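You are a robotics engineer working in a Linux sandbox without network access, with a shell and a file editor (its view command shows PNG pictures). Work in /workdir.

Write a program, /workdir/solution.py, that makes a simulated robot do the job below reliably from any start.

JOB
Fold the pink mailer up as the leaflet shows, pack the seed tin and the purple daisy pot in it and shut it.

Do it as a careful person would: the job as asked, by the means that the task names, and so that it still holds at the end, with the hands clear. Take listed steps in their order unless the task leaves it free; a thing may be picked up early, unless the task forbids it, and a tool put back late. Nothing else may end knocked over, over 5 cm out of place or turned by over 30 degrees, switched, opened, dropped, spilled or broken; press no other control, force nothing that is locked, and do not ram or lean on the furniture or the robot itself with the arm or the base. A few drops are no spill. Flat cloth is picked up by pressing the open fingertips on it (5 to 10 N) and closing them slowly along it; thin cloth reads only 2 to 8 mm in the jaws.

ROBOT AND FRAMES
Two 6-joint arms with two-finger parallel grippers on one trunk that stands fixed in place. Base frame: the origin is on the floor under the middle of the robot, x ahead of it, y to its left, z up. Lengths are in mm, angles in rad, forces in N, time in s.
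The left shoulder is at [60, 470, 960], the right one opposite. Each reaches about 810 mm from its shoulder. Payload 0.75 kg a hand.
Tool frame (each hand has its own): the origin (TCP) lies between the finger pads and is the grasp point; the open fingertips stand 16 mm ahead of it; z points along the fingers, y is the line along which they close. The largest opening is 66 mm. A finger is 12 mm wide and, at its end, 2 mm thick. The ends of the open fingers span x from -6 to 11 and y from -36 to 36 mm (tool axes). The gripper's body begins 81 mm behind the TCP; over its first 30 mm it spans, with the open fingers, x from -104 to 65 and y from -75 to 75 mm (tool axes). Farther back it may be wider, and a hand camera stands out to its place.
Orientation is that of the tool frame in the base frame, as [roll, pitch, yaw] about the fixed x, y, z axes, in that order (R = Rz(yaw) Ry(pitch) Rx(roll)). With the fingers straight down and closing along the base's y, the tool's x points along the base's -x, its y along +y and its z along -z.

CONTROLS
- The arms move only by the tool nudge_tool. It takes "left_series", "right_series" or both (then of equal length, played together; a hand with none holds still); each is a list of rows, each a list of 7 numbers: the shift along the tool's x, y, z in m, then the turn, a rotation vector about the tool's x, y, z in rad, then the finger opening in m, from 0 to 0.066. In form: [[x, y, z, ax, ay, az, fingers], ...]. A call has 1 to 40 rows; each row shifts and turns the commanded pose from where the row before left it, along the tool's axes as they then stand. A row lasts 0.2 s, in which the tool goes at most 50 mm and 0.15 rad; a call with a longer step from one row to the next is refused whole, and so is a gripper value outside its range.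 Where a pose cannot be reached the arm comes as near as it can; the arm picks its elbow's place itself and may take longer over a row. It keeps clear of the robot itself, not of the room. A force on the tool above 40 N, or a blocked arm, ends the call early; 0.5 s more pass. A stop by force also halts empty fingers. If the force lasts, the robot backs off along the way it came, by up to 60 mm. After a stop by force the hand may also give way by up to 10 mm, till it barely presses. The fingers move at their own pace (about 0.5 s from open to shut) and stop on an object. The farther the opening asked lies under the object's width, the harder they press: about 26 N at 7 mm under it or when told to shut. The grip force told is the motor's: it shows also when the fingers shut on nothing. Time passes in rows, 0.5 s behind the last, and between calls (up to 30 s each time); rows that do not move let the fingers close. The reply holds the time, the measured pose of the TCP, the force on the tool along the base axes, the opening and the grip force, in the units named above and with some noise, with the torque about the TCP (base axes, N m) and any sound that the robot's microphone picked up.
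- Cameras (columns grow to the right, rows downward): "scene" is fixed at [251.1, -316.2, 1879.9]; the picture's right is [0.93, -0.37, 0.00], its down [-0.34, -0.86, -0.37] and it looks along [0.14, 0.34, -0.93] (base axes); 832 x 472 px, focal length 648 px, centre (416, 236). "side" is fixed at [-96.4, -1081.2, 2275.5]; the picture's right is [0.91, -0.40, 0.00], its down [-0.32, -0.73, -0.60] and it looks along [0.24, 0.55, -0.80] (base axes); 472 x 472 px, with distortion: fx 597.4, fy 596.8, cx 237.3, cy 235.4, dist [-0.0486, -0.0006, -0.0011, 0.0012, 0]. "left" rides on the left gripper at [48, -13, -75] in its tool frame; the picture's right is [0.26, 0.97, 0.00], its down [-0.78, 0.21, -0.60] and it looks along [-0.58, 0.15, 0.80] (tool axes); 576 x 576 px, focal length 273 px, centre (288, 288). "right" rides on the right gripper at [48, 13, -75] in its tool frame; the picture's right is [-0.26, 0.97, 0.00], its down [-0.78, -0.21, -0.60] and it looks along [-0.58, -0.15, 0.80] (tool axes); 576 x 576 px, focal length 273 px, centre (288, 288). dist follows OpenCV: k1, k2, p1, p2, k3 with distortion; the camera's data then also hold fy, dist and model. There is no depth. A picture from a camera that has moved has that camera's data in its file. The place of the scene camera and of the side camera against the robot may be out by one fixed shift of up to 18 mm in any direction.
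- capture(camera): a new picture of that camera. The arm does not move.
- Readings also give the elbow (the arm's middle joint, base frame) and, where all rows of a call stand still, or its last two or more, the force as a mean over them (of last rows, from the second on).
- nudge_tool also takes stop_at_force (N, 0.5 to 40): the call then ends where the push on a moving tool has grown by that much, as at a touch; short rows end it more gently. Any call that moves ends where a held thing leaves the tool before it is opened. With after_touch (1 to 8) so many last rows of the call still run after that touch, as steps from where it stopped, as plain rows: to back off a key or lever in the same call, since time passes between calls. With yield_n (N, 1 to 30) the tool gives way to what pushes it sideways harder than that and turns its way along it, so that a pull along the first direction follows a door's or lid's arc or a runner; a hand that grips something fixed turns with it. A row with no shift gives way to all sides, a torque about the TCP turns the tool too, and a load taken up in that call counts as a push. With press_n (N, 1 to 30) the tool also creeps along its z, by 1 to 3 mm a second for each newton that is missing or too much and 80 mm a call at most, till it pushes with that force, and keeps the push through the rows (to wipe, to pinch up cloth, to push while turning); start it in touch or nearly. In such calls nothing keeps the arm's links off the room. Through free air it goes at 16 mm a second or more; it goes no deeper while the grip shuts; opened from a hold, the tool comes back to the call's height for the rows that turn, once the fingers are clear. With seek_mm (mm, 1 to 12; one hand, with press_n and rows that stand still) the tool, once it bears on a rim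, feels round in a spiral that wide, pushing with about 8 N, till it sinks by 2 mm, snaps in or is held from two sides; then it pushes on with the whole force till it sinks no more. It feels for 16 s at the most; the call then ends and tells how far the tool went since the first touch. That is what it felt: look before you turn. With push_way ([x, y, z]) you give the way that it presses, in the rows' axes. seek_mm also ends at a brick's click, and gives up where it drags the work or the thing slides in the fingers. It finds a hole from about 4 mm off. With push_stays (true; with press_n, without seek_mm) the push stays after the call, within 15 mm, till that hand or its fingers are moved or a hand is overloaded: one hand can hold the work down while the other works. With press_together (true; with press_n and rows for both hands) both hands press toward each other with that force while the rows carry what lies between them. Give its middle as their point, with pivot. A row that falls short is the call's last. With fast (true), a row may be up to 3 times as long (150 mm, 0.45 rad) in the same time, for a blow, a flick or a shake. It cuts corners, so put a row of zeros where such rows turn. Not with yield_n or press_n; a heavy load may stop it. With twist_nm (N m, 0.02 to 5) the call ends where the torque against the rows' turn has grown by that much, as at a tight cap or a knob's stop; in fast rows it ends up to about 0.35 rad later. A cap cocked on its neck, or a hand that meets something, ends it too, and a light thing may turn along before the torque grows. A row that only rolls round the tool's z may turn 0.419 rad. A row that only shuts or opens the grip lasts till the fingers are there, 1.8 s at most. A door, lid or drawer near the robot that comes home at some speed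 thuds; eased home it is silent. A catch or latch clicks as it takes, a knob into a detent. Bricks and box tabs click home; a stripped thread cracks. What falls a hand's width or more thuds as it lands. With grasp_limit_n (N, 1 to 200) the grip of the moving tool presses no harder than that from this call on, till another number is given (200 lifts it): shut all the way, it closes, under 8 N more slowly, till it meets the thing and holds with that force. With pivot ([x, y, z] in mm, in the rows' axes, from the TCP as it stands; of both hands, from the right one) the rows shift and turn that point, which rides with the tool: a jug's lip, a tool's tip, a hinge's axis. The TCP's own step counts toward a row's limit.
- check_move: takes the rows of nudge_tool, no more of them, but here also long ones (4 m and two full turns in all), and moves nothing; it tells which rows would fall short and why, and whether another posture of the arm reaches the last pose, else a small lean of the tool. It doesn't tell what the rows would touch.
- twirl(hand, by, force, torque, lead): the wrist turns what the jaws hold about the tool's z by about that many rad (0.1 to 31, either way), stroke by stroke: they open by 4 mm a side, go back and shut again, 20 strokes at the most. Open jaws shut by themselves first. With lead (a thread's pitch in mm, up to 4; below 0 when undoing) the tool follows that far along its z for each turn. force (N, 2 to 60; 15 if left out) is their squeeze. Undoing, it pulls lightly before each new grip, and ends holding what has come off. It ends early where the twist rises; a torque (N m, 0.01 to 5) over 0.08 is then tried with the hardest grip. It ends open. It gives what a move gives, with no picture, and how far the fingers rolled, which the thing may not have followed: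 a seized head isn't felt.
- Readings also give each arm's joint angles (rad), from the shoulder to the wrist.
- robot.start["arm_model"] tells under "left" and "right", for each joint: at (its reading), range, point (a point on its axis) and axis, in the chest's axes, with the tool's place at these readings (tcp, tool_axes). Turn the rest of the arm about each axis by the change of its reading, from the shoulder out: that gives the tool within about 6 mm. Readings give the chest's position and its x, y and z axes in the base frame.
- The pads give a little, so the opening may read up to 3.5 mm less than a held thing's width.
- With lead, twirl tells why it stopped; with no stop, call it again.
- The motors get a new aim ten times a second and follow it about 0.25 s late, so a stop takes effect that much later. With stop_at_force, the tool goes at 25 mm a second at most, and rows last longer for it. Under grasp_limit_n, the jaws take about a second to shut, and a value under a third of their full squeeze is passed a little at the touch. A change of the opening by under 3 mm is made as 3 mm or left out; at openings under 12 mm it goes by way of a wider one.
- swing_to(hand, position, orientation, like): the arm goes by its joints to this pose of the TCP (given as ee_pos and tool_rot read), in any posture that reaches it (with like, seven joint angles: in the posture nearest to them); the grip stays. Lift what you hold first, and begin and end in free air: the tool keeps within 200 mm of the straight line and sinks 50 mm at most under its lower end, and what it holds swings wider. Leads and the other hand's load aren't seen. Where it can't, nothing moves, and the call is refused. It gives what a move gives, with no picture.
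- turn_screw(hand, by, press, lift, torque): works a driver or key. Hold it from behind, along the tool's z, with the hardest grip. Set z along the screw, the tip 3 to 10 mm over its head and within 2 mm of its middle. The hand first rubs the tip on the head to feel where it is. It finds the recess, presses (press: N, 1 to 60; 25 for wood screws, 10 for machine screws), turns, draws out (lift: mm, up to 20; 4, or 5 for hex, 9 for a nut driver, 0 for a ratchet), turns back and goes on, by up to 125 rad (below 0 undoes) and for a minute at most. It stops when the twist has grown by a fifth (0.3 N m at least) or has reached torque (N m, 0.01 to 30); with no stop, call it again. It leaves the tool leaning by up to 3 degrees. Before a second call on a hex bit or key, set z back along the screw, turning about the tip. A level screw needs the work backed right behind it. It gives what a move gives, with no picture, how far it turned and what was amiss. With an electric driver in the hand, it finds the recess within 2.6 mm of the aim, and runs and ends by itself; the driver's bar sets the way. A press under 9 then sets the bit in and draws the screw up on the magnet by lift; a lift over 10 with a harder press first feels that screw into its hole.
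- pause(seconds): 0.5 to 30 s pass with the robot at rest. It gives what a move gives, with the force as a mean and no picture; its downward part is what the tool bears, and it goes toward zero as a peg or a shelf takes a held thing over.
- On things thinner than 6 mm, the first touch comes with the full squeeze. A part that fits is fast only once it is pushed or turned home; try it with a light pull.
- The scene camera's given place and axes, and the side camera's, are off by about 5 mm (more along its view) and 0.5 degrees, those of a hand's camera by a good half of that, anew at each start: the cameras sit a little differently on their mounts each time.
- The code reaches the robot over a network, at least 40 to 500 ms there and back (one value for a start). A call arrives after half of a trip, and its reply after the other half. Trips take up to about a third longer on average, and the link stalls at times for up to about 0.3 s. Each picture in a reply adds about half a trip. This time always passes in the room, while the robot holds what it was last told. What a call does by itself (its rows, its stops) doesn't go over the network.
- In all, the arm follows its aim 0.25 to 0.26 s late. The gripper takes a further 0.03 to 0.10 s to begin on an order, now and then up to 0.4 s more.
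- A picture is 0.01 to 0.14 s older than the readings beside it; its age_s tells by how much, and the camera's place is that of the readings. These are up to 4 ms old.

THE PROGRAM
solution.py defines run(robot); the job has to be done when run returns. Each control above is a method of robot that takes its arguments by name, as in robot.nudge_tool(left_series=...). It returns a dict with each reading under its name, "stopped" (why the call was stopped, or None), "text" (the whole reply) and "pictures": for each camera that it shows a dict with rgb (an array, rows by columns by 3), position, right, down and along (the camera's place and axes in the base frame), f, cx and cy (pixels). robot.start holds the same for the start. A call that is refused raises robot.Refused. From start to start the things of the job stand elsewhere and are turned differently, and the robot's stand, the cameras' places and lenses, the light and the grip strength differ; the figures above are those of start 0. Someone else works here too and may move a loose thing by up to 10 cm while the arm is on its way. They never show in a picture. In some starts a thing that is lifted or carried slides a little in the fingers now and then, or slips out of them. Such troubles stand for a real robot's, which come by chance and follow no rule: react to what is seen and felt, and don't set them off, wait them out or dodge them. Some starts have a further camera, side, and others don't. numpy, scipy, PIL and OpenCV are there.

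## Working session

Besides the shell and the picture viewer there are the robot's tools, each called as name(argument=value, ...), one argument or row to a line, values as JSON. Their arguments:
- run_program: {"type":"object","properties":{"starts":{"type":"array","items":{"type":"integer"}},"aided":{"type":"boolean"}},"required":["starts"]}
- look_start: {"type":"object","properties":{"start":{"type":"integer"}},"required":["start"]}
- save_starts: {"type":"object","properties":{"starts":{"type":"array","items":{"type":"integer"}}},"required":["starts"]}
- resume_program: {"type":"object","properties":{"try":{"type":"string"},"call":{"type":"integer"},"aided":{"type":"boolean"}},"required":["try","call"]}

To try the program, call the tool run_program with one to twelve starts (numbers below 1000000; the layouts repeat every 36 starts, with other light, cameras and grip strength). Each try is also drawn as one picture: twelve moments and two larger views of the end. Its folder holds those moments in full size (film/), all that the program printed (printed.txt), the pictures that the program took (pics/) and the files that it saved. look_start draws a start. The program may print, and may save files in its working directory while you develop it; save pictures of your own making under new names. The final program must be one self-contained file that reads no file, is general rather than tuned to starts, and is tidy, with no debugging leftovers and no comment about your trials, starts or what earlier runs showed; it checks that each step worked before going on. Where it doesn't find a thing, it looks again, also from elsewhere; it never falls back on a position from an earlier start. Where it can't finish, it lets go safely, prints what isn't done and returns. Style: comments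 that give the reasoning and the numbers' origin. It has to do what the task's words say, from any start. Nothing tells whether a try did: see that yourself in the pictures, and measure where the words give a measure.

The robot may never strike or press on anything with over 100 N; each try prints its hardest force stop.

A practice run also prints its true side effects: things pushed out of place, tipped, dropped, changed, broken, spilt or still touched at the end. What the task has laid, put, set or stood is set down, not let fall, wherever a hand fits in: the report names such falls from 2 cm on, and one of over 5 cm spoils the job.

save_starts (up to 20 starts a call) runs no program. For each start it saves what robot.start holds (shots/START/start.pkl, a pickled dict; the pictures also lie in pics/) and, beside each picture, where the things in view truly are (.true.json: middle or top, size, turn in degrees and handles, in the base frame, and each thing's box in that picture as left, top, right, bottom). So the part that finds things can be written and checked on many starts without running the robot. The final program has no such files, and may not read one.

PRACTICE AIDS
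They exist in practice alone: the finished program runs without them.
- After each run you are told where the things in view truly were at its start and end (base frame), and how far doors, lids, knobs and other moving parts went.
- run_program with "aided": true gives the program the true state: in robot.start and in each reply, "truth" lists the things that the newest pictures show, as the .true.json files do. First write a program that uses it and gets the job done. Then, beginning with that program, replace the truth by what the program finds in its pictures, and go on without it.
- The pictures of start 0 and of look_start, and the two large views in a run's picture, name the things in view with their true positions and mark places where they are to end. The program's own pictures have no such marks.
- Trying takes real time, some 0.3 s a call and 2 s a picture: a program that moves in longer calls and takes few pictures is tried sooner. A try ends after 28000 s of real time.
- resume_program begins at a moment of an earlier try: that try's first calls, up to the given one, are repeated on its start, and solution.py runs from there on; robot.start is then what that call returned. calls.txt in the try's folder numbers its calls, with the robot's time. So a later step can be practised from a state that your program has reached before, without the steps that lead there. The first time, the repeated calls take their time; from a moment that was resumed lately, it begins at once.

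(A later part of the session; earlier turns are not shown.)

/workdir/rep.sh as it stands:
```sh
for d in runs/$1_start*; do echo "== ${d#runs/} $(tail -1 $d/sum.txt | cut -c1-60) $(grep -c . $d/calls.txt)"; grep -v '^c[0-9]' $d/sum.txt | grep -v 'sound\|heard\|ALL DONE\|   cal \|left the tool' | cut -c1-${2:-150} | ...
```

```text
truly, parts that move: pink mailer left outer wall turns from 90 (shut) to 0 (open) degrees: -0 at the start, -0.1 to 90.7 on the way, 89.6 at the end; pink mailer back wall turns from 90 (shut) to 0 (open) degrees: -0 at the start, -0 to 148.9 on the way, 89.2 at the end; pink mailer left back ear turns from 90 (shut) to 0 (open) degrees: 0 at the start, -16.1 to 172 on the way, 89.5 at the end; pink mailer front wall turns from 90 (shut) to 0 (open) degrees: 0 at the start, 0 to 142.8 on the way, 89.9 at the end; pink mailer left wall top turns from 90 (shut) to 0 (open) degrees: 0 at the start, 0 to 93.3 on the way, 80.6 at the end; pink mailer left front ear turns from 90 (shut) to 0 (open) degrees: -0 at the start, -10.1 to 172 on the way, 89.5 at the end; pink mailer right lid wing turns from 90 (shut) to 0 (open) degrees: 0 at the start, 0 to 0.1 on the way, 0.1 at the end; pink mailer right outer wall turns from 90 (shut) to 0 (open) degrees: -0 at the start, -1 to 90.4 on the way, 89.6 at the end

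start 124: the program ran to its end; ended at 1138 s after 639 calls; force stops 0; side effects: none; picture: runs/077_start124/film.png
truly, at the start (base frame, mm): pink mailer middle [243.0, 57.0, 741.0], turned -102.0 degrees; seed tin middle [280.0, -279.0, 749.0], turned 53.0 degrees; pink mailer inside top [247.0, 56.0, 743.0], turned -102.0 degrees; purple daisy pot middle [309.0, -193.0, 758.0], turned 173.0 degrees; pink mailer back wall middle [328.0, 39.0, 741.0], turned to -0.0 degrees (shut 90.0, open 0.0); pink mailer left back ear middle [347.0, 141.0, 741.0], turned to 0.0 degrees (shut 90.0, open 0.0); pink mailer right back ear middle [305.0, -62.0, 741.0], turned to 0.0 degrees (shut 90.0, open 0.0); pink mailer left outer wall middle [267.0, 171.0, 741.0], turned to -0.0 degrees (shut 90.0, open 0.0); pink mailer front wall middle [159.0, 74.0, 741.0], turned to 0.0 degrees (shut 90.0, open 0.0); pink mailer right outer wall middle [220.0, -57.0, 741.0], turned to -0.0 degrees (shut 90.0, open 0.0); pink mailer lid middle [411.0, 22.0, 741.0], turned to -0.0 degrees (shut 90.0, open 0.0); pink mailer left wall top middle [274.0, 206.0, 741.0], turned to 0.0 degrees (shut 90.0, open 0.0); pink mailer left front ear middle [181.0, 176.0, 741.0], turned to -0.0 degrees (shut 90.0, open 0.0); pink mailer left lid wing middle [430.0, 116.0, 741.0], turned to 0.0 degrees (shut 90.0, open 0.0); pink mailer right wall top middle [212.0, -92.0, 741.0], turned to 0.0 degrees (shut 90.0, open 0.0); pink mailer right front ear middle [139.0, -27.0, 741.0], turned to -0.0 degrees (shut 90.0, open 0.0)
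truly, at the end (base frame, mm): pink mailer middle [384.0, 14.0, 741.0], turned -90.0 degrees; seed tin middle [380.0, -5.0, 752.0], turned 42.0 degrees; pink mailer inside top [388.0, 14.0, 743.0], turned -90.0 degrees; purple daisy pot middle [404.0, 39.0, 761.0], turned 178.0 degrees; pink mailer left wall top middle [383.0, 94.0, 807.0], turned to 87.3 degrees (shut 90.0, open 0.0); pink mailer right wall top middle [384.0, -66.0, 806.0], turned to 92.9 degrees (shut 90.0, open 0.0); pink mailer left outer wall middle [383.0, 98.0, 774.0], turned to 89.6 degrees (shut 90.0, open 0.0); pink mailer right outer wall middle [384.0, -69.0, 774.0], turned to 89.6 degrees (shut 90.0, open 0.0); pink mailer left lid wing middle [385.0, 85.0, 780.0], turned to 91.8 degrees (shut 90.0, open 0.0); pink mailer left back ear middle [413.0, 94.0, 772.0], turned to 90.0 degrees (shut 90.0, open 0.0); pink mailer left inner wall middle [383.0, 91.0, 775.0], turned to 92.1 degrees (shut 90.0, open 0.0); pink mailer right lid wing middle [385.0, -57.0, 780.0], turned to 91.9 degrees (shut 90.0, open 0.0); pink mailer right back ear middle [414.0, -66.0, 772.0], turned to 89.5 degrees (shut 90.0, open 0.0); pink mailer right inner wall middle [384.0, -62.0, 774.0], turned to 86.5 degrees (shut 90.0, open 0.0); pink mailer left front ear middle [353.0, 94.0, 773.0], turned to 89.6 degrees (shut 90.0, open 0.0); pink mailer right front ear middle [354.0, -66.0, 773.0], turned to 89.5 degrees (shut 90.0, open 0.0)
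truly, parts that move: pink mailer back wall turns from 90 (shut) to 0 (open) degrees: -0 at the start, -0 to 149.4 on the way, 91.2 at the end; pink mailer left back ear turns from 90 (shut) to 0 (open) degrees: 0 at the start, -17.1 to 172 on the way, 90 at the end; pink mailer right back ear turns from 90 (shut) to 0 (open) degrees: 0 at the start, -28.6 to 172 on the way, 89.5 at the end; pink mailer left outer wall turns from 90 (shut) to 0 (open) degrees: -0 at the start, -0 to 90.5 on the way, 89.6 at the end; pink mailer front wall turns from 90 (shut) to 0 (open) degrees: 0 at the start, 0 to 143.1 on the way, 89.3 at the end; pink mailer right outer wall turns from 90 (shut) to 0 (open) degrees: -0 at the start, -0.1 to 90.4 on the way, 89.6 at the end; pink mailer lid turns from 90 (shut) to 0 (open) degrees: -0 at the start, -9.6 to 91.4 on the way, 91.4 at the end; pink mailer left wall top turns from 90 (shut) to 0 (open) degrees: 0 at the start, 0 to 92.4 on the way, 87.3 at the end
```

```bash
cd /workdir; sh rep.sh 077 150 9
```

```text
== 077_start113 ALL DONE 787
trying again to move the purple daisy pot aside: the purple daisy pot is not in the jaws
trying again to pack the seed tin: the seed tin is not in the jaws
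   MOVED 579 seed tin [ 565. -220.] [ 609.5 -150.2] [ 609.6 -151.4]
== 077_start114 ALL DONE 618
   >> 245 right hand out of reach, approached as far as the arm can: row 14 (row 14: the arm can't take that pose from this posture; short by 7.0 mm a
   BRANCH 245 bear_down.travel [ 1.   0.8  1.1 -0.1  1.2 -2.1] [ 0.6  0.2  1.9 -1.7 -0.   0.3]
== 077_start115 ALL DONE 624
   L 412  err [0.2 4.1 0. ] lid+3 tuck+3? LT+4 LI-4 RO-8 RT+3 RI-3 0.4s 
   L 437  err [1.7 4.1 0.1] tuck+3? LT+4 LI-4 RO-3 0.3s 
trying again to pack the seed tin: something holds up the left hand
== 077_start116 ALL DONE 656
== 077_start117 NOT DONE find the mailer 72
trying again to find the mailer: the hand does not meet the blank
trying again to find the mailer: the right arm would run into its end stops
   L 69  err [ 2.2  0.3 -0. ]  6.2s FAILED
trying again to find the mailer: the mailer is not in sight, or not in any shape that it should have
   L 72  err [ 2.2  0.3 -0. ]  5.5s FAILED
trying again to find the mailer: the mailer is not in sight, or not in any shape that it should have
NOT DONE find the mailer
== 077_start118 ALL DONE 623
== 077_start119 ALL DONE 642
== 077_start120 ALL DONE 629
== 077_start121 ALL DONE 647
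== 077_start122 ALL DONE 638
== 077_start123 NOT DONE pack the purple daisy pot 582
trying again to move the purple daisy pot aside: the purple daisy pot is not in the jaws
trying again to pack the purple daisy pot: the purple daisy pot is not in the jaws
trying again to pack the purple daisy pot: the hand cannot get at the fallen purple daisy pot
trying again to pack the purple daisy pot: the hand cannot get at the fallen purple daisy pot
trying again to pack the purple daisy pot: the hand cannot get at the fallen purple daisy pot
NOT DONE pack the purple daisy pot
== 077_start124 ALL DONE 639
   >> 611 left hand out of reach, approached as far as the arm can: row 20 (row 20: the arm can't take that pose from this posture; short by 7.0 mm an
   BRANCH 611 stand_by.travel [ 0.1  0.1  1.9 -2.1 -1.2  1.2] [ 0.6  0.2  2.  -0.8  0.   1.9]
```

```bash
cd /workdir; grep -v "SIGHT\|TEXT" runs/077_start117/out.txt | sed -n '16,60p' | cut -c1-150; grep SIGHT runs/077_start117/out.txt | tail -8; echo; for d in runs/077_start*; do grep "^[0-9]* survey |" $d/out.txt | awk '{printf "%s ", $0; if (0) print ""}' | sed 's/box([^)]*)//g; s/survey //g; s/|\([lr]\) \[[-0-9]* [-0-9]* /\1[/g; s/e\[[-0-9]* [-0-9]* /e[/g; s/F\[[-0-9]* [-0-9]* /F[/g; s/[0-9]* \([lr]\[\)/\1/g' | cut -c1-200; echo; done | head -4
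```

```text
30 survey.travel |r [-92 -103 210] e[0 4 2] F[-12 -6 -4] box(-2,1,0,t0)
32 survey.travel |r [-203 -405 314] e[1 -3 0] F[0 0 -3] box(-2,1,0,t0)
34 bear_down.travel |l [86 106 40] e[1 1 1] F[-1 1 2] box(-2,1,-0,t0)
35 survey.bear_down |l [84 108 15] e[-1 3 0] F[-2 3 2] box(-2,1,-0,t0)
39 survey.bear_down |l [85 104 9] e[0 -1 0] F[-1 0 2] box(-2,1,-0,t0)
40 survey |l [83 106 4] e[-2 1 0] F[-3 6 14] box(-2,0,0,t0)
41 survey |l [83 106 3] e[-2 1 1] F[-3 7 20] box(-2,0,-0,t0)
42 survey |l [83 105 3] e[-2 0 3] F[-4 11 27]
43 survey.release |l [85 105 29] e[0 0 -1] F[2 -2 -4]
44 bear_down.travel |r [26 -125 39] e[-4 0 0] F[-10 -3 2]
45 survey.bear_down |r [26 -125 11] e[-4 0 -4] F[-10 -4 2]
49 survey.bear_down |r [27 -123 4] e[-3 2 -5] F[-12 -3 3]
50 survey |r [30 -123 3] e[0 2 -1] F[-8 -3 12]
51 survey |r [31 -123 3] e[1 2 1] F[-10 -3 14]
52 survey |r [31 -123 3] e[1 2 3] F[-8 -3 14]
53 survey |r [32 -123 3] e[2 2 5] F[-5 -2 13] box(2,0,1,t0)
54 survey |r [32 -123 3] e[2 2 7] F[-13 -3 18] box(2,0,0,t0)
55 survey |r [33 -122 3] e[3 3 9] F[-13 -4 19] box(3,1,0,t0)
56 survey |r [34 -122 2] e[4 3 10] F[-10 -4 18] box(3,1,0,t0)
# trying again to find the mailer: the hand does not meet the blank
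57 recover |l [83 105 31] e[-2 0 1] F[2 -1 -3] w14.0 box(3,1,0,t0)
58 recover.back_off |l [103 141 100] e[-1 -1 0] F[4 -4 -3] w14.0 box(4,1,1,t0)
59 recover.release |r [31 -123 23] e[1 2 1] F[13 3 -5] box(4,1,0,t0)
64 LOOK [352.5 172.5  35.6] front=0 back=0 lid=-0 tuck=-1 LO=0 LT=0 LI=0 LFE=-0 LBE=0 LW=-1 RO=1 RT=-0 RI=-0 RFE=-0 RBE=0 RW=-0 | err [2.3 0.3 0. ]  3
65 survey.travel |l [-31 105 314] e[0 1 1] F[-2 4 -3] box(-2,1,-0,t0)
# trying again to find the mailer: the right arm would run into its end stops
69 LOOK [352.5 172.5  35.6] front=0 back=0 lid=-0 tuck=-1 LO=0 LT=0 LI=0 LFE=-0 LBE=0 LW=-1 RO=1 RT=-0 RI=-0 RFE=-0 RBE=0 RW=-0 | err [ 2.2  0.3 -0. ]
#    L 69  err [ 2.2  0.3 -0. ]  6.2s FAILED
# trying again to find the mailer: the mailer is not in sight, or not in any shape that it should have
72 LOOK [352.5 172.5  35.6] front=0 back=0 lid=-0 tuck=-1 LO=0 LT=0 LI=0 LFE=-0 LBE=0 LW=-1 RO=1 RT=-0 RI=-0 RFE=-0 RBE=0 RW=-0 | err [ 2.2  0.3 -0. ]
#    L 72  err [ 2.2  0.3 -0. ]  5.5s FAILED
# trying again to find the mailer: the mailer is not in sight, or not in any shape that it should have
# NOT DONE find the mailer
16 SIGHT left True [347.5 168.5  35.2] [-0.  -0.1 -0.4  0.6 -0.2  1.3]
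18 SIGHT left True [347.5 168.4  35.2] [ 0.  -0.1 -0.4  0.6 -0.2  1.4]
21 SIGHT right True [348.1 169.5  35.3] [-0.7  0.4  0.2  2.4 -1.3  3.1]
23 SIGHT right True [347.7 168.9  35.3] [-0.7  0.5 -0.1  2.4 -1.3  3.3]
25 SIGHT right True [347.5 169.   35.3] [-0.7  0.3 -0.1  2.3 -0.9  3.4]
27 SIGHT right True [347.8 169.2  35.3] [-0.7  0.3 -0.2  2.3 -0.9  3.4]
29 SIGHT right True [348.  169.3  35.3] [-0.8  0.2 -0.1  2.3 -0.9  3.3]
31 SIGHT right True [347.9 169.2  35.3] [-0.8  0.2 -0.1  2.3 -0.9  3.3]

l[4] e[0] F[10]  l[4] e[2] F[13]  l[4] e[4] F[20]  l[4] e[6] F[22]  r[5] e[1] F[9]  r[5] e[3] F[12]  r[4] e[4] F[14]  r[4] e[6] F[16] r[4] e[8] F[18] 

l[3] e[-1] F[9]  l[3] e[1] F[15]  l[2] e[2] F[20]  l[3] e[5] F[25]  r[6] e[2] F[9]  r[6] e[4] F[12]  r[5] e[5] F[15]  r[5] e[7] F[20]  
```

```bash
cd /workdir; for n in 113 123; do echo == $n; grep -n "park\.\|pack\.\|carry\|grasp\|set_down\|THING\|^#\|stand_pot" runs/077_start$n/out.txt | grep -v "^[0-9]*:# c\|>>.*sound" | cut -d: -f2- | sed 's/box([^)]*)//; s/purple daisy //' | cut -c1-125 | grep -B3 -A6 "not in the jaws" | head -42; done
```

```text
== 113
77 park.carry |r [-56 -317 69] e[2 -3 0] F[0 0 -3] w40.8
#    >> 78 stopped in row 4 (right hand): the held thing left the tool; the commanded pose is now the measured one
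81 park.carry |r [181 -408 70] e[0 0 1] F[-8 0 2] w20.1
# trying again to move the pot aside: the purple daisy pot is not in the jaws
87 THING pot None
91 THING pot None
93 stand_pot_up.travel |r [-79 -302 56] e[-1 1 -2] F[0 -1 2]
97 stand_pot_up.grasp |r [-45 -316 16] e[2 0 1] F[-3 0 3]
98 stand_pot_up.grasp |r [-42 -315 16] e[4 1 1] F[-2 0 4] w37.4
99 stand_pot_up.carry |r [-45 -317 33] e[1 -1 -2] F[2 0 -4] w36.7
--
570 pack.pick |r [186 -228 29] e[-1 1 3] F[1 1 3]
572 pick.grasp |r [185 -230 3] e[-2 -1 -4] F[-4 -2 2]
573 pick.grasp |r [185 -229 3] e[-1 0 -4] F[-3 -2 2] w20.1
# trying again to pack the seed tin: the seed tin is not in the jaws
#    MOVED 579 seed tin [ 565. -220.] [ 609.5 -150.2] [ 609.6 -151.4]
581 THING seed tin [ 609.7 -150.1] err [0.  1.3]
585 THING seed tin [ 610.5 -151. ] err [0.9 0.4]
586 park.pick |r [227 -157 26] e[-1 1 0] F[1 2 2]
590 pick.grasp |r [226 -158 6] e[-2 0 -1] F[-7 -5 3]
591 pick.grasp |r [228 -157 6] e[0 1 -1] F[1 1 2] w49.0
== 123
89 park.carry |r [173 -201 68] e[0 -1 -1] F[0 -1 -4] w42.0
#    >> 90 stopped in row 1 (right hand): the held thing left the tool; the commanded pose is now the measured one
93 park.carry |r [326 -55 69] e[-3 1 0] F[-5 -7 1] w20.4
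# trying again to move the pot aside: the purple daisy pot is not in the jaws
99 THING pot None
103 THING pot None
105 stand_pot_up.travel |r [166 -259 58] e[-1 1 0] F[1 1 3]
107 stand_pot_up.grasp |r [171 -227 15] e[1 -1 0] F[-3 -2 4]
108 stand_pot_up.grasp |r [173 -226 14] e[2 0 0] F[-4 -2 3] w39.4
109 stand_pot_up.carry |r [172 -225 35] e[2 1 0] F[3 2 -5] w39.4
--
559 pack.carry |r [179 -187 69] e[2 1 2] F[0 0 -5] w41.8
#    >> 560 stopped in row 1 (right hand): the held thing left the tool; the commanded pose is now the measured one
563 pack.carry |r [176 -238 67] e[-1 -3 0] F[8 6 -3] w20.2
# trying again to pack the pot: the purple daisy pot is not in the jaws
569 THING pot None
# trying again to pack the pot: the hand cannot get at the fallen purple daisy pot
575 THING pot None
# trying again to pack the pot: the hand cannot get at the fallen purple daisy pot
581 THING pot None
# trying again to pack the pot: the hand cannot get at the fallen purple daisy pot
```

```bash
cd /workdir; sed -n '1,52p' runs/077_start117/calls.txt | awk '{printf "%s:%s ", $1, substr($4,1,3)}'; echo; grep -v "TEXT\|SIGHT" runs/077_start117/out.txt | sed -n '1,17p' | cut -c1-110;  grep -B9 -A6 "something holds up" runs/077_start115/out.txt | cut -c1-150
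```

```text
1:nud 2:swi 3:nud 4:swi 5:cap 6:nud 7:cap 8:nud 9:cap 10:nud 11:cap 12:nud 13:cap 14:nud 15:nud 16:cap 17:nud 18:cap 19:nud 20:nud 21:cap 22:nud 23:cap 24:nud 25:cap 26:nud 27:cap 28:nud 29:cap 30:nud 31:cap 32:nud 33:cap 34:nud 35:nud 36:nud 37:nud 38:nud 39:nud 40:nud 41:nud 42:nud 43:nud 44:nud 45:nud 46:nud 47:nud 48:nud 49:nud 50:nud 51:nud 52:nud 
-- find the mailer
1 survey.travel |l [414 279 321] e[1 1 7] F[6 -2 2] box(345,169,35,t0)
3 survey.travel |r [413 -279 317] e[0 -1 3] F[-6 -2 -3] box(345,169,35,t0)
6 survey.travel |l [145 110 177] e[-1 1 -1] F[1 0 3] box(-24,-21,-1,t0)
8 survey.travel |l [53 119 197] e[1 -1 1] F[2 -4 0] box(-3,-1,0,t0)
10 survey.travel |l [-18 59 212] e[-1 -1 0] F[0 5 0]
12 survey.travel |l [96 166 153] e[-1 1 -1] F[-3 1 2] box(-2,3,-0,t0)
15 survey.travel |l [159 92 182] e[0 0 1] F[-5 4 -1] box(-2,2,0,t0)
17 survey.travel |l [89 92 208] e[1 1 0] F[3 -5 1] box(-2,1,0,t0)
19 survey.travel |l [95 25 314] e[0 -2 1] F[-3 5 -2] box(-2,2,0,t0)
20 survey.travel |r [-23 -125 176] e[0 1 -3] F[-12 -3 -1] box(-2,2,0,t0)
22 survey.travel |r [-62 -44 198] e[0 -2 2] F[12 5 1] box(-3,1,0,t0)
24 survey.travel |r [-97 4 214] e[2 1 2] F[-8 -9 -2] box(-2,1,0,t0)
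26 survey.travel |r [-88 -98 155] e[1 1 1] F[3 3 0] box(-2,1,0,t0)
28 survey.travel |r [-71 -175 181] e[-2 -1 0] F[-12 -1 -1] box(-2,1,0,t0)
30 survey.travel |r [-92 -103 210] e[0 4 2] F[-12 -6 -4] box(-2,1,0,t0)
32 survey.travel |r [-203 -405 314] e[1 -3 0] F[0 0 -3] box(-2,1,0,t0)
437 LOOK [390.9  23.5  -2.2] RO=86 RT=85 RI=94 back=88 | err [1.7 4.1 0.1] tuck+3? LT+4 LI-4 RO-3 0.3s 
#    L 437  err [1.7 4.1 0.1] tuck+3? LT+4 LI-4 RO-3 0.3s 
# c437 fold the right side wall [389  19  -2] RO=90 RT=87 RI=92
-- latch the right side wall
# c437 latch the right side wall [389  19  -2]
-- lean the lid back
# c437 lean the lid back [389  19  -2]
-- pack the seed tin
438 look.release |l [-50 50 104] e[12 -5 19] F[4 -4 -3] w35.7 box(1,-5,1,t0)
# trying again to pack the seed tin: something holds up the left hand
443 LOOK [391.3  18.4  -1.2] front=90 back=90 lid=-9 tuck=2 LO=89 LT=85 LI=94 LFE=90 LBE=90 LW=2 RO=87 RT=85 RI=94 RFE=90 RBE=90 RW=-1 | err [-0.8  0.
445 THING seed tin [ 558.5 -250.5] err [0.5 2. ]
446 hover.travel |r [175 -267 59] e[3 -1 -1] F[-7 -4 2]
450 THING seed tin [ 559.  -251.5] err [1. 1.]
451 pack.pick |r [174 -267 28] e[1 -1 2] F[0 0 3]
455 pick.grasp |r [173 -267 7] e[0 -1 0] F[-1 -1 2]
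```

```bash
cd /workdir; awk '$1>=404 && $1<=440 || /^# +>> 4[0-3]/' runs/077_start115/out.txt | grep -v "^#    L\|^# c\|^--\|TEXT" | cut -c1-165 | head -40; sed -n '436,443p' runs/077_start115/calls.txt | tr '\n' ';'
```

```text
#    >> 401 stopped in row 9 (right hand): the held thing left the tool; the commanded pose is now the measured one
404 fold_side |r [3 -77 22] e[-3 0 1] F[0 0 -5] w9.1 box(-1,-2,0,t1) RT=79 RI=102 RBE=90
405 fold_side |r [3 -82 22] e[-3 -1 1] F[-1 -1 -7] w8.4 box(-1,-2,-0,t1)
#    >> 406 heard: click, click
406 fold_side |r [-1 -83 6] e[-7 -2 -9] F[2 4 12] w9.1 box(-1,-3,-0,t0) back=89 RT=82 RI=98
407 fold_side |r [-1 -82 5] e[0 0 1] F[2 4 7] w8.7 box(-1,-3,-0,t0)
408 fold_side |r [-1 -83 4] e[0 -1 0] F[1 0 8] w23.2 box(-1,-3,-0,t0)
409 fold_side.back_off |r [-23 -77 107] e[0 6 5] F[0 0 -4] w23.9 box(-1,-3,-0,t0)
412 LOOK [390.2  23.7  -2.7] RO=82 RT=85 RI=94 back=87 | err [0.2 4.1 0. ] lid+3 tuck+3? LT+4 LI-4 RO-8 RT+3 RI-3 0.4s 
413 fold_side.travel |r [-2 -107 100] e[-1 4 2] F[-4 -6 1] w57.8 box(-0,-4,-0,t0)
414 fold_side |r [14 -86 53] e[6 -4 0] F[-6 -10 2] w52.8 box(1,-3,1,t0)
415 fold_side |r [9 -45 20] e[3 0 2] F[-3 -7 3] w42.6 box(2,-2,1,t0)
#    >> 416 stopped in row 9 (right hand): the held thing left the tool; the commanded pose is now the measured one
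#    >> 417 stopped (right hand): the held thing left the tool; the commanded pose is now the measured one
419 fold_side |r [6 -77 23] e[0 -1 2] F[0 1 -1] w9.5 box(2,-2,1,t0) RT=85 RI=95
420 fold_side |r [7 -82 23] e[1 -1 2] F[3 6 0] w8.4 box(2,-2,1,t0)
421 fold_side |r [1 -83 6] e[-5 -2 -9] F[1 4 11] w9.1 box(0,-3,0,t0)
422 fold_side |r [1 -83 4] e[0 0 0] F[2 3 8] w8.7 box(0,-4,0,t0)
423 fold_side |r [1 -83 4] e[0 0 0] F[1 1 3] w14.1 box(0,-4,0,t0)
424 fold_side |r [1 -80 26] e[0 2 1] F[0 -1 -5] w14.1 box(1,-3,1,t0)
425 fold_side |r [3 -81 27] e[2 2 2] F[2 1 0] w8.4 box(3,-2,1,t0)
426 fold_side |r [-2 -82 13] e[-3 0 -6] F[4 5 16] w9.1 box(1,-3,0,t0) RT=86
427 fold_side |r [-2 -83 11] e[-1 0 0] F[0 -1 8] w8.7 box(1,-3,0,t0)
428 fold_side |r [-3 -84 9] e[-1 -1 -2] F[-1 -1 2] w13.7 box(1,-3,0,t0) RI=93
429 fold_side |r [-4 -81 24] e[-1 3 -1] F[5 8 -4] w13.7 box(1,-3,1,t0)
430 fold_side |r [-3 -82 24] e[0 2 -1] F[5 10 1] w8.4 box(1,-3,1,t0)
431 fold_side |r [-9 -85 10] e[-7 -1 -9] F[2 5 16] w9.1 box(-1,-5,-0,t0) RT=88
432 fold_side |r [-9 -85 8] e[0 0 0] F[1 1 10] w8.7 box(-2,-5,-0,t0)
433 fold_side |r [-10 -85 7] e[0 0 0] F[-1 1 1] w23.6 box(-1,-5,0,t0)
434 fold_side.back_off |r [-30 -83 109] e[2 2 3] F[0 0 -4] w23.6 box(-1,-5,0,t0)
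437 LOOK [390.9  23.5  -2.2] RO=86 RT=85 RI=94 back=88 | err [1.7 4.1 0.1] tuck+3? LT+4 LI-4 RO-3 0.3s 
438 look.release |l [-50 50 104] e[12 -5 19] F[4 -4 -3] w35.7 box(1,-5,1,t0)
436 780.7 s capture;437 780.9 s capture;438 783.8 s nudge_tool;439 790.7 s nudge_tool;440 791.5 s swing_to;441 791.6 s capture;442 791.7 s capture;443 791.8 s capture;
```

```bash
cd /workdir; ls; wc -l src/*.py; cat src/mk.sh; cat rep.sh
```

```text
__pycache__
dev
pics
rep.sh
runs
shots
solution.py
src
start0
tmp
vis
   154 src/1_kin.py
    67 src/2_model.py
   398 src/3_arm.py
   499 src/4_see.py
   957 src/5_job.py
   166 src/dev.py
    68 src/fake.py
  2309 total
# sh src/mk.sh 'python settings'  -> dev solution ; sh src/mk.sh final -> clean solution
cd /workdir; cat src/1_kin.py src/2_model.py src/3_arm.py src/4_see.py src/5_job.py > solution.py
if [ "$1" != final ]; then cat src/dev.py >> solution.py; [ -f src/exp.py ] && cat src/exp.py >> solution.py; printf '%s\n' "$1" >> solution.py; fi
python3 -m py_compile solution.py
for d in runs/$1_start*; do echo "== ${d#runs/} $(tail -1 $d/sum.txt | cut -c1-60) $(grep -c . $d/calls.txt)"; grep -v '^c[0-9]' $d/sum.txt | grep -v 'sound\|heard\|ALL DONE\|   cal \|left the tool' | cut -c1-${2:-150} | head -${3:-8}; done
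```

```bash
cd /workdir; sed -n 1,420p src/5_job.py
```

```text
# ---------------------------------------------------------------- the job

PAD = vec(2.5, 0, 0)            # between the finger pads
# Where the middle of the mailer's floor is brought. Flat, its lid must stay short of the
# leaflet; later, the hands need room between its front wall and the robot's platform.
FLAT_PLACE, WORK_PLACE = vec(315, 30), vec(391, 20)
TIN, POT = 'seed tin', 'purple daisy pot'
# Diameter and height; then the fingertips' height on it, the hand's dip and heading and the
# place in the box. These keep the hand off the walls and the raised lid, and the wings' way free.
THINGS = {TIN: (50, 18, 7, 79, 0, (-5, -19)), POT: (42, 36, 21, 66, 20, (19, 26))}
SIDE_U = 6.0                    # where along a side wall the fingers work


class Unfinished(Exception):
    """A part of the job failed however often it was tried."""


class NoGrasp(Trouble):
    """No grasp of a thing keeps the hand clear of the rest."""


def viewing(hand, point, azimuth, dip, roll, distance):
    """The hand placed so that its camera sees this point beside the fingers."""
    sight = pointing(azimuth, dip, roll)
    axes = sight @ turn((0, np.radians(20), 0))
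    camera = CAMERA_ON_HAND * (1, SIDE[hand], 1)
    return Goal(point - distance * sight[:, 2] + axes @ (TIP - camera), axes, TIP, OPEN)


def wing_grip(hand, back, lid, wing, skew, at, width=None, down=0.0):
    """The jaws across a lid wing, the fingers pointing at its crease and `skew` degrees toward the back wall."""
    Q, t = panel_poses({'back': back, 'lid': lid, hand + ' wing': wing})[hand + ' wing']
    return Goal(Q @ sided(hand, *at, 0) + t, Q @ sided_axes(hand, -90 - skew, 0, -90), PAD, width, -down * UP)


def wall_jaws(hand, dip, lean=0.2):
    """Tool axes for jaws across the side wall, with the big camera housing away from the
    lid, and which finger is then the inner one."""
    fingers, up = sided(hand, lean, -cos(dip), -sin(dip)), sided(hand, 0, -sin(dip), cos(dip))
    axes = axes_of(fingers, up)
    return (axes, 1) if axes[0, 0] > 0 else (axes_of(fingers, -up), -1)


def on_ridge(hand, along, force, width=14):
    """How the upper fingertip bears on a finished side wall. The lower one meets the
    wall's outside first, which keeps the upper one out of the way of the lid's wing."""
    axes, pad = wall_jaws(hand, 30, 0.1)
    return sided(hand, along, 76.5, 67), axes, force, pad_tip(pad, width), width, sided(hand, 0, 26, 9)


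class Job:
    def __init__(self, robot):
        self.arms = Arms(robot)
        self.eyes = Eyes(robot, self.arms)
        self.angles = self.eyes.angles
        self.arms.obstacles = self.obstacles
        self.move, self.travel, self.settle = self.arms.move, self.arms.travel, self.arms.settle
        self.holding = dict.fromkeys(SIDE)      # what each hand holds, how it opens and its way off
        self.things = {}                        # where the things stand that are not packed yet
        self.load = None                        # the thing in the right hand, and the way that it has come
        self.place, self.leeway = None, 1       # where the mailer should lie for the present step
        self.done = set()

    # ------------------------------------------------------------ looking and holding

    def obstacles(self, but=None):
        """The raised card and the things, as balls in the base frame."""
        shape = Shape(self.eyes.state())
        card = np.vstack([COARSE[name] @ Q.T + t for name, Q, t in zip(NAMES, shape.turns, shape.shifts)])
        return np.vstack([np.c_[card, np.full(len(card), 6.0)][card[:, 2] > TABLE + 8], [(0, 0, 0, 0)],
                          *[(*place, TABLE + THINGS[name][1] / 2, 25) for name, place in self.things.items() if name != but]])

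    def on_table(self, place):
        """A place on the table in the mailer's frame."""
        return self.arms.from_base(vec(*place, TABLE), np.eye(3))[0]

    def back_off(self, hand, distance, width=None):
        """Opens the jaws and draws the hand back along its fingers."""
        if width is not None:
            self.move({hand: Goal(width=width, push=(0, 0, 0))}, rest=2)
        p, R = self.arms.aim(hand)
        self.move({hand: Goal(p - distance * R[:, 2], tip=np.zeros(3), push=(0, 0, 0))})

    def release(self, hand):
        if self.holding[hand]:
            (_, width, way_off), self.holding[hand] = self.holding[hand], None
            opening = [Goal(width=width), Goal(), Goal()] if width else []
            self.move({hand: [Goal(push=(0, 0, 0)), *opening, *[Goal(self.arms.aimed_tip(hand) + step) for step in way_off]]})

    def stand_by(self, hand, high=False):
        """The hand waits beside the mailer, with all of it in its camera's view."""
        point, dip = (vec(20, 0, 120), 20) if high else (vec(0, 0, 30), 35)
        goal = viewing(hand, point, -90 * SIDE[hand] - self.eyes.state()[2], dip, 0, 360)
        if np.linalg.norm(self.arms.aimed_tip(hand) - goal.point) > 20:
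            self.travel(hand, goal)
        self.arms.resync(hand)

    def look(self, *unsure, high=False, moved=4, free=False):
        """The hands that hold nothing stand by (with `free`, both), and the mailer is measured. `unsure`
        names the creases that may have changed much, `moved` how far (mm) it may have shifted."""
        hands = [hand for hand in SIDE if free or not self.holding[hand]]
        for hand in hands:
            self.release(hand)
        for hand in hands:
            self.stand_by(hand, high)
        if not self.eyes.look(hands, unsure, moved):
            raise Trouble('the mailer is not in sight, or not in any shape that it should have')
        for name, place in self.things.items():
            seen = self.eyes.find_thing(name, self.eyes.views)
            if seen is not None and 12 < np.linalg.norm(seen - place) < 120:
                self.things[name] = seen

    def look_for(self, name):
        """While no camera shows the thing, the right hand looks down from one place after another.
        Returns its place, and its heading if it is the pot and lies on its side."""
        last = self.things.get(name, (470, -170))
        for spot in (None, last, (560, -240), (380, -220), (540, -40), self.arms.origin[:2], (330, -80), (480, 160)):
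            for dip, roll, distance in ((66, 0, 300), (58, 0, 380), (66, -90, 380)) if spot is not None else ():
                goal = viewing(RIGHT, self.on_table(spot), 50 - self.eyes.state()[2], dip, roll, distance)
                try:
                    if self.arms.gap(goal.point, goal.axes) > 25:
                        self.travel(RIGHT, goal)
                        break
                except Trouble:
                    continue
            place = self.eyes.find_thing(name)
            if place is not None:
                return place, None
            fallen = name == POT and self.eyes.find_fallen_pot()
            if fallen:
                return fallen
        raise Trouble(f'the {name} is not in sight')

    def locate(self, name):
        """Finds a thing. A pot that has slipped and fallen over is stood up, unless it lies in the box."""
        for _ in range(5):
            self.things[name], heading = self.look_for(name)
            if heading is None or self.packed(name):
                return
            self.stand_pot_up(self.things[name], heading)
        raise Trouble(f'the {name} will not stand')

    def holds(self, hand, what):
        return bool(self.holding[hand]) and self.holding[hand][0] == what

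    def let_go(self, *unsure, high=False):
        if any(self.holding.values()):
            self.look(*unsure, high=high, moved=8, free=True)

    def bear_down(self, hand, what, point, axes, force, tip=TIP, width=OPEN, above=(0, 0, 30)):
        self.travel(hand, Goal(point + above, axes, tip, width), [Goal(point)])
        self.move({hand: Goal(point + 6 * UP)}, free=True)
        self.settle(hand, within=1.5)
        self.holding[hand] = (what, None, [6 * UP, vec(*above)])
        self.move({hand: [Goal(point), Goal(push=-force * UP)]}, step=3)

    def press(self, hand, what, point, *how, high=False):
        """Holds the mailer down with the fingertips, and looks where that has left it."""
        if self.holds(hand, what):
            return
        self.let_go(high=high)
        self.bear_down(hand, what, point, *how)
        self.look(high=high)
        if np.linalg.norm((self.arms.tip(hand) - point)[:2]) > 15:
            raise Trouble('the mailer is not where the hand took hold')

    def hold_side(self, hand):
        """On the flat side wall, clear of the ears' swing. It takes more force, as it acts through a crease."""
        self.press(hand, 'side', sided(hand, -10, 142, 5), sided_axes(hand, -90, 38), 26, HEEL)

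    def hold_floor(self, hand):
        """Between the standing walls, the hand leaning away from the lid."""
        self.press(hand, 'floor', sided(hand, -8, 22, 5), pointing(180, 98), 20, TIP, 46, (-12, 0, 85))

    def hold_ridge(self, hand):
        self.press(hand, 'ridge', *on_ridge(hand, -5, 16), high=True)
        if self.arms.tip(hand)[2] < 60:
            raise Trouble('the finger has missed the side wall')

    def hold_front(self, hand, to_place=False):
        """Pinches the front wall, sets it upright, draws the mailer back to its place if asked, and bears down.
        The hand leans out to make room for the other one, but stands steeply between the lid's wings once these are bent."""
        if self.holds(hand, 'front') and not to_place:
            return
        self.let_go('front')
        across, dip = (17, 82) if self.angles['tuck'] > 30 else (40, 65)
        now, upright = (on_panel('front', {'front': a}, -99, across * SIDE[hand]) for a in (self.angles['front'], 89))
        axes = sided_axes(hand, -90, dip, 180)
        way_off = [-42 * axes[:, 2], -42 * axes[:, 2] - vec(45 if dip > 70 else 4, 0, 0)]
        self.travel(hand, Goal(now + way_off[1], axes, PAD, 50 if self.angles['front'] < 85 else 30), [Goal(upright)])
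        self.holding[hand] = ('front', 30 if dip > 70 else 36, way_off)
        self.move({hand: [Goal(now + way_off[0]), Goal(now)]}, free=True)
        self.move({hand: Goal(upright, width=8)}, step=3)
        self.pinch(hand, 'front wall')
        self.angles['front'] = 90
        if to_place:
            self.arms.reframe(vec(*self.place, TABLE), np.eye(3))
            self.move({hand: Goal(upright, axes)}, step=5)
        self.move({hand: Goal(push=-16 * UP)})
        self.look('front', moved=10, high=self.angles['tuck'] > 30)

    def pinch(self, hand, what):
        """One layer of card reads about 2 mm in the shut jaws."""
        self.move({hand: Goal(width=0)}, rest=3)
        if not 0.9 < self.arms.arm[hand].opening < 3.5:
            raise Trouble(f'the {what} is not in the jaws')

    def grip(self, hand, what, goal, then, distance=55):
        """Slides the open jaws over a panel along the fingers, and shuts them."""
        self.travel(hand, Goal(goal.point - distance * goal.axes[:, 2], goal.axes, goal.tip, goal.width), [goal, *then])
        self.move({hand: goal}, free=True)
        self.pinch(hand, what)

    def recover(self):
        """A thing still in the jaws is put back. Both hands let go and draw back, the holding
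        one last, and everything is measured anew."""
        if self.load:
            (name, trail), self.load = self.load, None
            with suppress(Trouble):
                self.check_held(name)
                self.move({RIGHT: [*trail[:0:-1], Goal(trail[0].point + 7 * UP, trail[0].axes)]})
                self.set_down(name, trail[0].point, 65 * UP)
        for hand in sorted(SIDE, key=lambda hand: bool(self.holding[hand])):
            at_mailer = any((abs(self.arms.tip(hand)) < room).all() for room in ((240, 230, 60), (240, 140, 240)))
            try:
                if self.holding[hand]:
                    self.release(hand)
                elif at_mailer or self.arms.clearance(hand) < 15:
                    width = min(OPEN, self.arms.arm[hand].opening + 14)
                    self.move({hand: Goal(width=width, push=(0, 0, 0))}, rest=2, grasp_limit_n=200)
                    self.back_off(hand, 65)
            except Trouble:
                self.move({hand: Goal(self.arms.aimed_tip(hand) + 40 * UP, push=(0, 0, 0))})
        self.look(*CREASES, moved=100)

    def until(self, what, done, step, *arguments, tries=4):
        """Repeats a step till its result is seen or felt."""
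        lost = False
        for attempt in range(tries):
            try:
                if lost:
                    self.recover()
                    lost = False
                if not done():
                    self.clear_the_way()
                    self.put_in_place(1.6 if attempt else 1)
                    step(*arguments)
                if done():
                    return
            except Trouble as trouble:
                print(f'trying again to {what}: {trouble}')
                lost = True
        raise Unfinished(what)

    # ------------------------------------------------------------ getting ready

    def survey(self):
        """Finds the blank, calibrates both arms and the scene camera on it, and maps the table."""
        eyes, arms = self.eyes, self.arms
        eyes.sightings, eyes.touches, eyes.scene = [], [], None
        for azimuth in (90, 60, 115):
            for hand, s in SIDE.items():
                self.travel(hand, viewing(hand, self.on_table((400, 30 * s)), -azimuth * s, 50, 0, 500))
                arms.resync(hand)
            if eyes.find_blank():
                break
        else:
            raise Trouble('the mailer is not in sight')
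        for hand, s in SIDE.items():
            away = Goal(arms.aimed_tip(hand), arms.aim(hand)[1], TIP)
            for azimuth, dip, roll in ((90, 48, 0), (50, 62, -90), (15, 70, 180), (75, 45, 180), (100, 55, -90), (70, 62, 0)):
                # Where the blank lies far from this arm, the hand looks at it from nearer its shoulder.
                for nearer in (0, 80, 160):
                    point = vec(50, 0, 0) + nearer * arms.axes.T @ unit((shoulder(hand) - arms.origin) * (1, 1, 0))
                    goal = viewing(hand, point, -azimuth * s - eyes.state()[2], dip, roll * s, 330)
                    try:
                        if arms.gap(goal.point, goal.axes) > 25:
                            self.travel(hand, goal)
                            eyes.sight(hand)
                            break
                    except Trouble:
                        continue
            self.travel(hand, away)
        eyes.finish_survey()
        # A camera cannot tell how far ahead of it the fingertips are, so each hand also touches the blank.
        for hand in SIDE:
            spot, axes = self.flat_spot(hand)
            self.bear_down(hand, 'touch', spot + 4 * UP, axes, 0, HEEL, 0)
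            for depth in range(1, 14, 2):
                self.move({hand: Goal(spot - depth * UP, push=-6 * UP)}, step=3, rest=2)
                if arms.exerted(hand)[2] < -15:
                    break
            else:
                raise Trouble('the hand does not meet the blank')
            eyes.touches.append((hand, arms.arm[hand].q))
            self.release(hand)
        eyes.calibrate()
        before = eyes.state()
        self.look()
        if np.linalg.norm((eyes.state() - before)[:3]) < 15:
            self.done.add('survey')

    def in_the_way(self, places, margin=0):
        """Whether things at these places would meet the hands or the blank on its way."""
        u, v = np.moveaxis(places - WORK_PLACE, -1, 0)
        blocked = u < np.interp(v, [-310, -235, -120, -50], [125, 166, 166, 213]) - margin
        for state in np.linspace(self.eyes.state()[:3], (*FLAT_PLACE, 0), 8) if self.angles['back'] < 15 else ():
            rim = RIM[::3] @ yawed(np.radians(state[2])).T + vec(*state[:2], 0)
            blocked |= cdist(places.reshape(-1, 2), rim[:, :2]).min(1).reshape(blocked.shape) < 42 - margin
        return blocked

    def spare_reach(self, name, places):
        """How much farther out the right hand could take this thing at the dip it is packed at."""
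        return 588 + 216 * cos(THINGS[name][3]) - np.linalg.norm(places - shoulder(RIGHT)[:2], axis=-1)

    def parked(self, name):
        return not self.in_the_way(self.things[name], 7) and self.spare_reach(name, self.things[name]) > 0

    def hover(self, name, holds, way_for, least_gap):
        """Brings the right hand over a thing, clear of everything. Each hold is a dip, a roll, the best
        heading and the least. Returns the way, of which `way_for` gives what follows the grasp."""
        _, height, low = THINGS[name][:3]
        point, things, options = self.on_table(self.things[name]) + low * UP, self.obstacles(name), []
        for rank, (dip, roll, best, least) in enumerate(holds):
            for heading in range(least, 150, 10):
                axes, usual = (pointing(h - self.eyes.state()[2], dip, roll) for h in (heading, best))
                way = [Goal(point + (height + 35) * UP, axes, TIP, OPEN), Goal(point, axes), *way_for(point, usual)]
                gap = self.arms.gap_along(way[:4], things)
                options += [(5 * rank + abs(heading - best) / 10 - min(gap, 15), way)] * int(gap > least_gap)
        for _, way in sorted(options, key=lambda option: option[0]):
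            try:
                self.travel(RIGHT, way[0], way[1:])
                return way
            except Trouble:
                continue
        raise NoGrasp(f'the hand cannot get at the {name}')

    def pick(self, name, holds, way_for, least_gap=3):
        """Takes a thing up, after a last look at it from close by. Returns the way on."""
        _, height, low = THINGS[name][:3]
        for _ in range(4):
            way = self.hover(name, holds, way_for, least_gap)
            self.settle(RIGHT)
            self.locate(name)
            point = self.on_table(self.things[name]) + low * UP
            if np.linalg.norm(point - way[1].point) < 10 and np.linalg.norm(self.arms.tip(RIGHT) - way[0].point) < 10:
                self.move({RIGHT: Goal(point + (height - low + 8) * UP)}, free=True)
                self.settle(RIGHT)
                self.grasp(name, point)
                return way[2:]
        raise Trouble(f'the {name} does not stay where it was seen')

    def grasp(self, name, point):
        self.move({RIGHT: Goal(point)}, step=8)
        self.move({RIGHT: Goal(width=20)}, rest=5, grasp_limit_n=12)
        self.check_held(name)
        self.load = (name, [])

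    def carry(self, name, way):
        for goal in way:
            self.load[1].append(Goal(self.arms.aimed_tip(RIGHT), self.arms.aim(RIGHT)[1]))
            self.move({RIGHT: goal}, free=True)
            self.check_held(name)

    def check_held(self, name):
        if not -7 < self.arms.arm[RIGHT].opening - THINGS[name][0] < 3:
            raise Trouble(f'the {name} is not in the jaws')

    def set_down(self, name, point, way_off):
        """Lowers the held thing till it stands, and lets go."""
        self.settle(RIGHT)
        self.move({RIGHT: Goal(point + 7 * UP)}, step=12)
        self.move({RIGHT: Goal(point - 4 * UP)}, step=3)
        self.check_held(name)
        self.load = None
        self.move({RIGHT: Goal(width=self.arms.arm[RIGHT].opening + 8)}, rest=3, grasp_limit_n=200)
        self.move({RIGHT: Goal(point + way_off)}, step=12)

    def park(self, name, least_gap=3):
        """Moves a thing to a free spot beyond the right side wall."""
        self.let_go()
        self.locate(name)
        place, others = self.things[name], [place for other, place in self.things.items() if other != name]
        # The pot is taken at a flatter dip, so it can stand farther out than the tin.
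        wish = (555, -260) if name == TIN else (645, -280)
        room = self.eyes.room(self.things.values())
        beside = np.roll(room, -15, axis=1)         # the hand is wide, and the leaflet stands to the left
        cost = (np.linalg.norm(MAP - wish, axis=2) + 5 * np.maximum(0, 45 - room) + 4 * np.maximum(0, 35 - beside)
                + sum(np.maximum(0, 90 - np.linalg.norm(MAP - other, axis=2)) ** 2 / 3 for other in others)
                + 1000 * self.in_the_way(MAP) + 3000 * ((self.spare_reach(name, MAP) < 15) | (room < 28)))
        spot = MAP[np.unravel_index(cost.argmin(), cost.shape)]
        end = self.on_table(spot) + THINGS[name][2] * UP

        def way_for(point, axes):
            by_others = [np.linalg.norm(point - self.on_table(other)) + np.linalg.norm(spot - other) for other in others]
            lift = (48 if min(by_others, default=np.inf) < np.linalg.norm(end - point) + 110 else 18) * UP
            return [Goal(point + lift), Goal(end + lift, axes), Goal(end)]

        # The camera housing is turned away from the platform or from the leaflet, whichever is nearer.
        # At the flat dips it stands over the fingers, and the hand gets in beside the raised lid;
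        # their headings keep the wrist from passing its straight posture.
        dip = THINGS[name][3] - 14 * (self.spare_reach(name, place) < 0)
        holds = [(dip, 0 if place[0] < 380 else 180, 10, -50), (56, 0, 70, 60), (46, 0, 70, 50)]
        if name == POT:
            holds.append((38, 0, 70, 10))
        way = self.pick(name, holds, way_for, least_gap)
        self.carry(name, way[:-1])
        self.set_down(name, end, 65 * UP)
        self.things[name] = spot
        self.locate(name)

    def ways_to_stand(self, place, heading):
        """Ways to stand up the pot that lies here, the best first. Fingers that point toward its foot, halfway
        between its axis and the plumb line, do it by a half turn of the wrist. Where the arm or the room
        does not allow these, steep fingers first turn the pot on the table to a heading that does."""
        collar, things = self.on_table(place) + 21 * UP, self.obstacles(POT)

        def feasible(axes, spin, rise):
```

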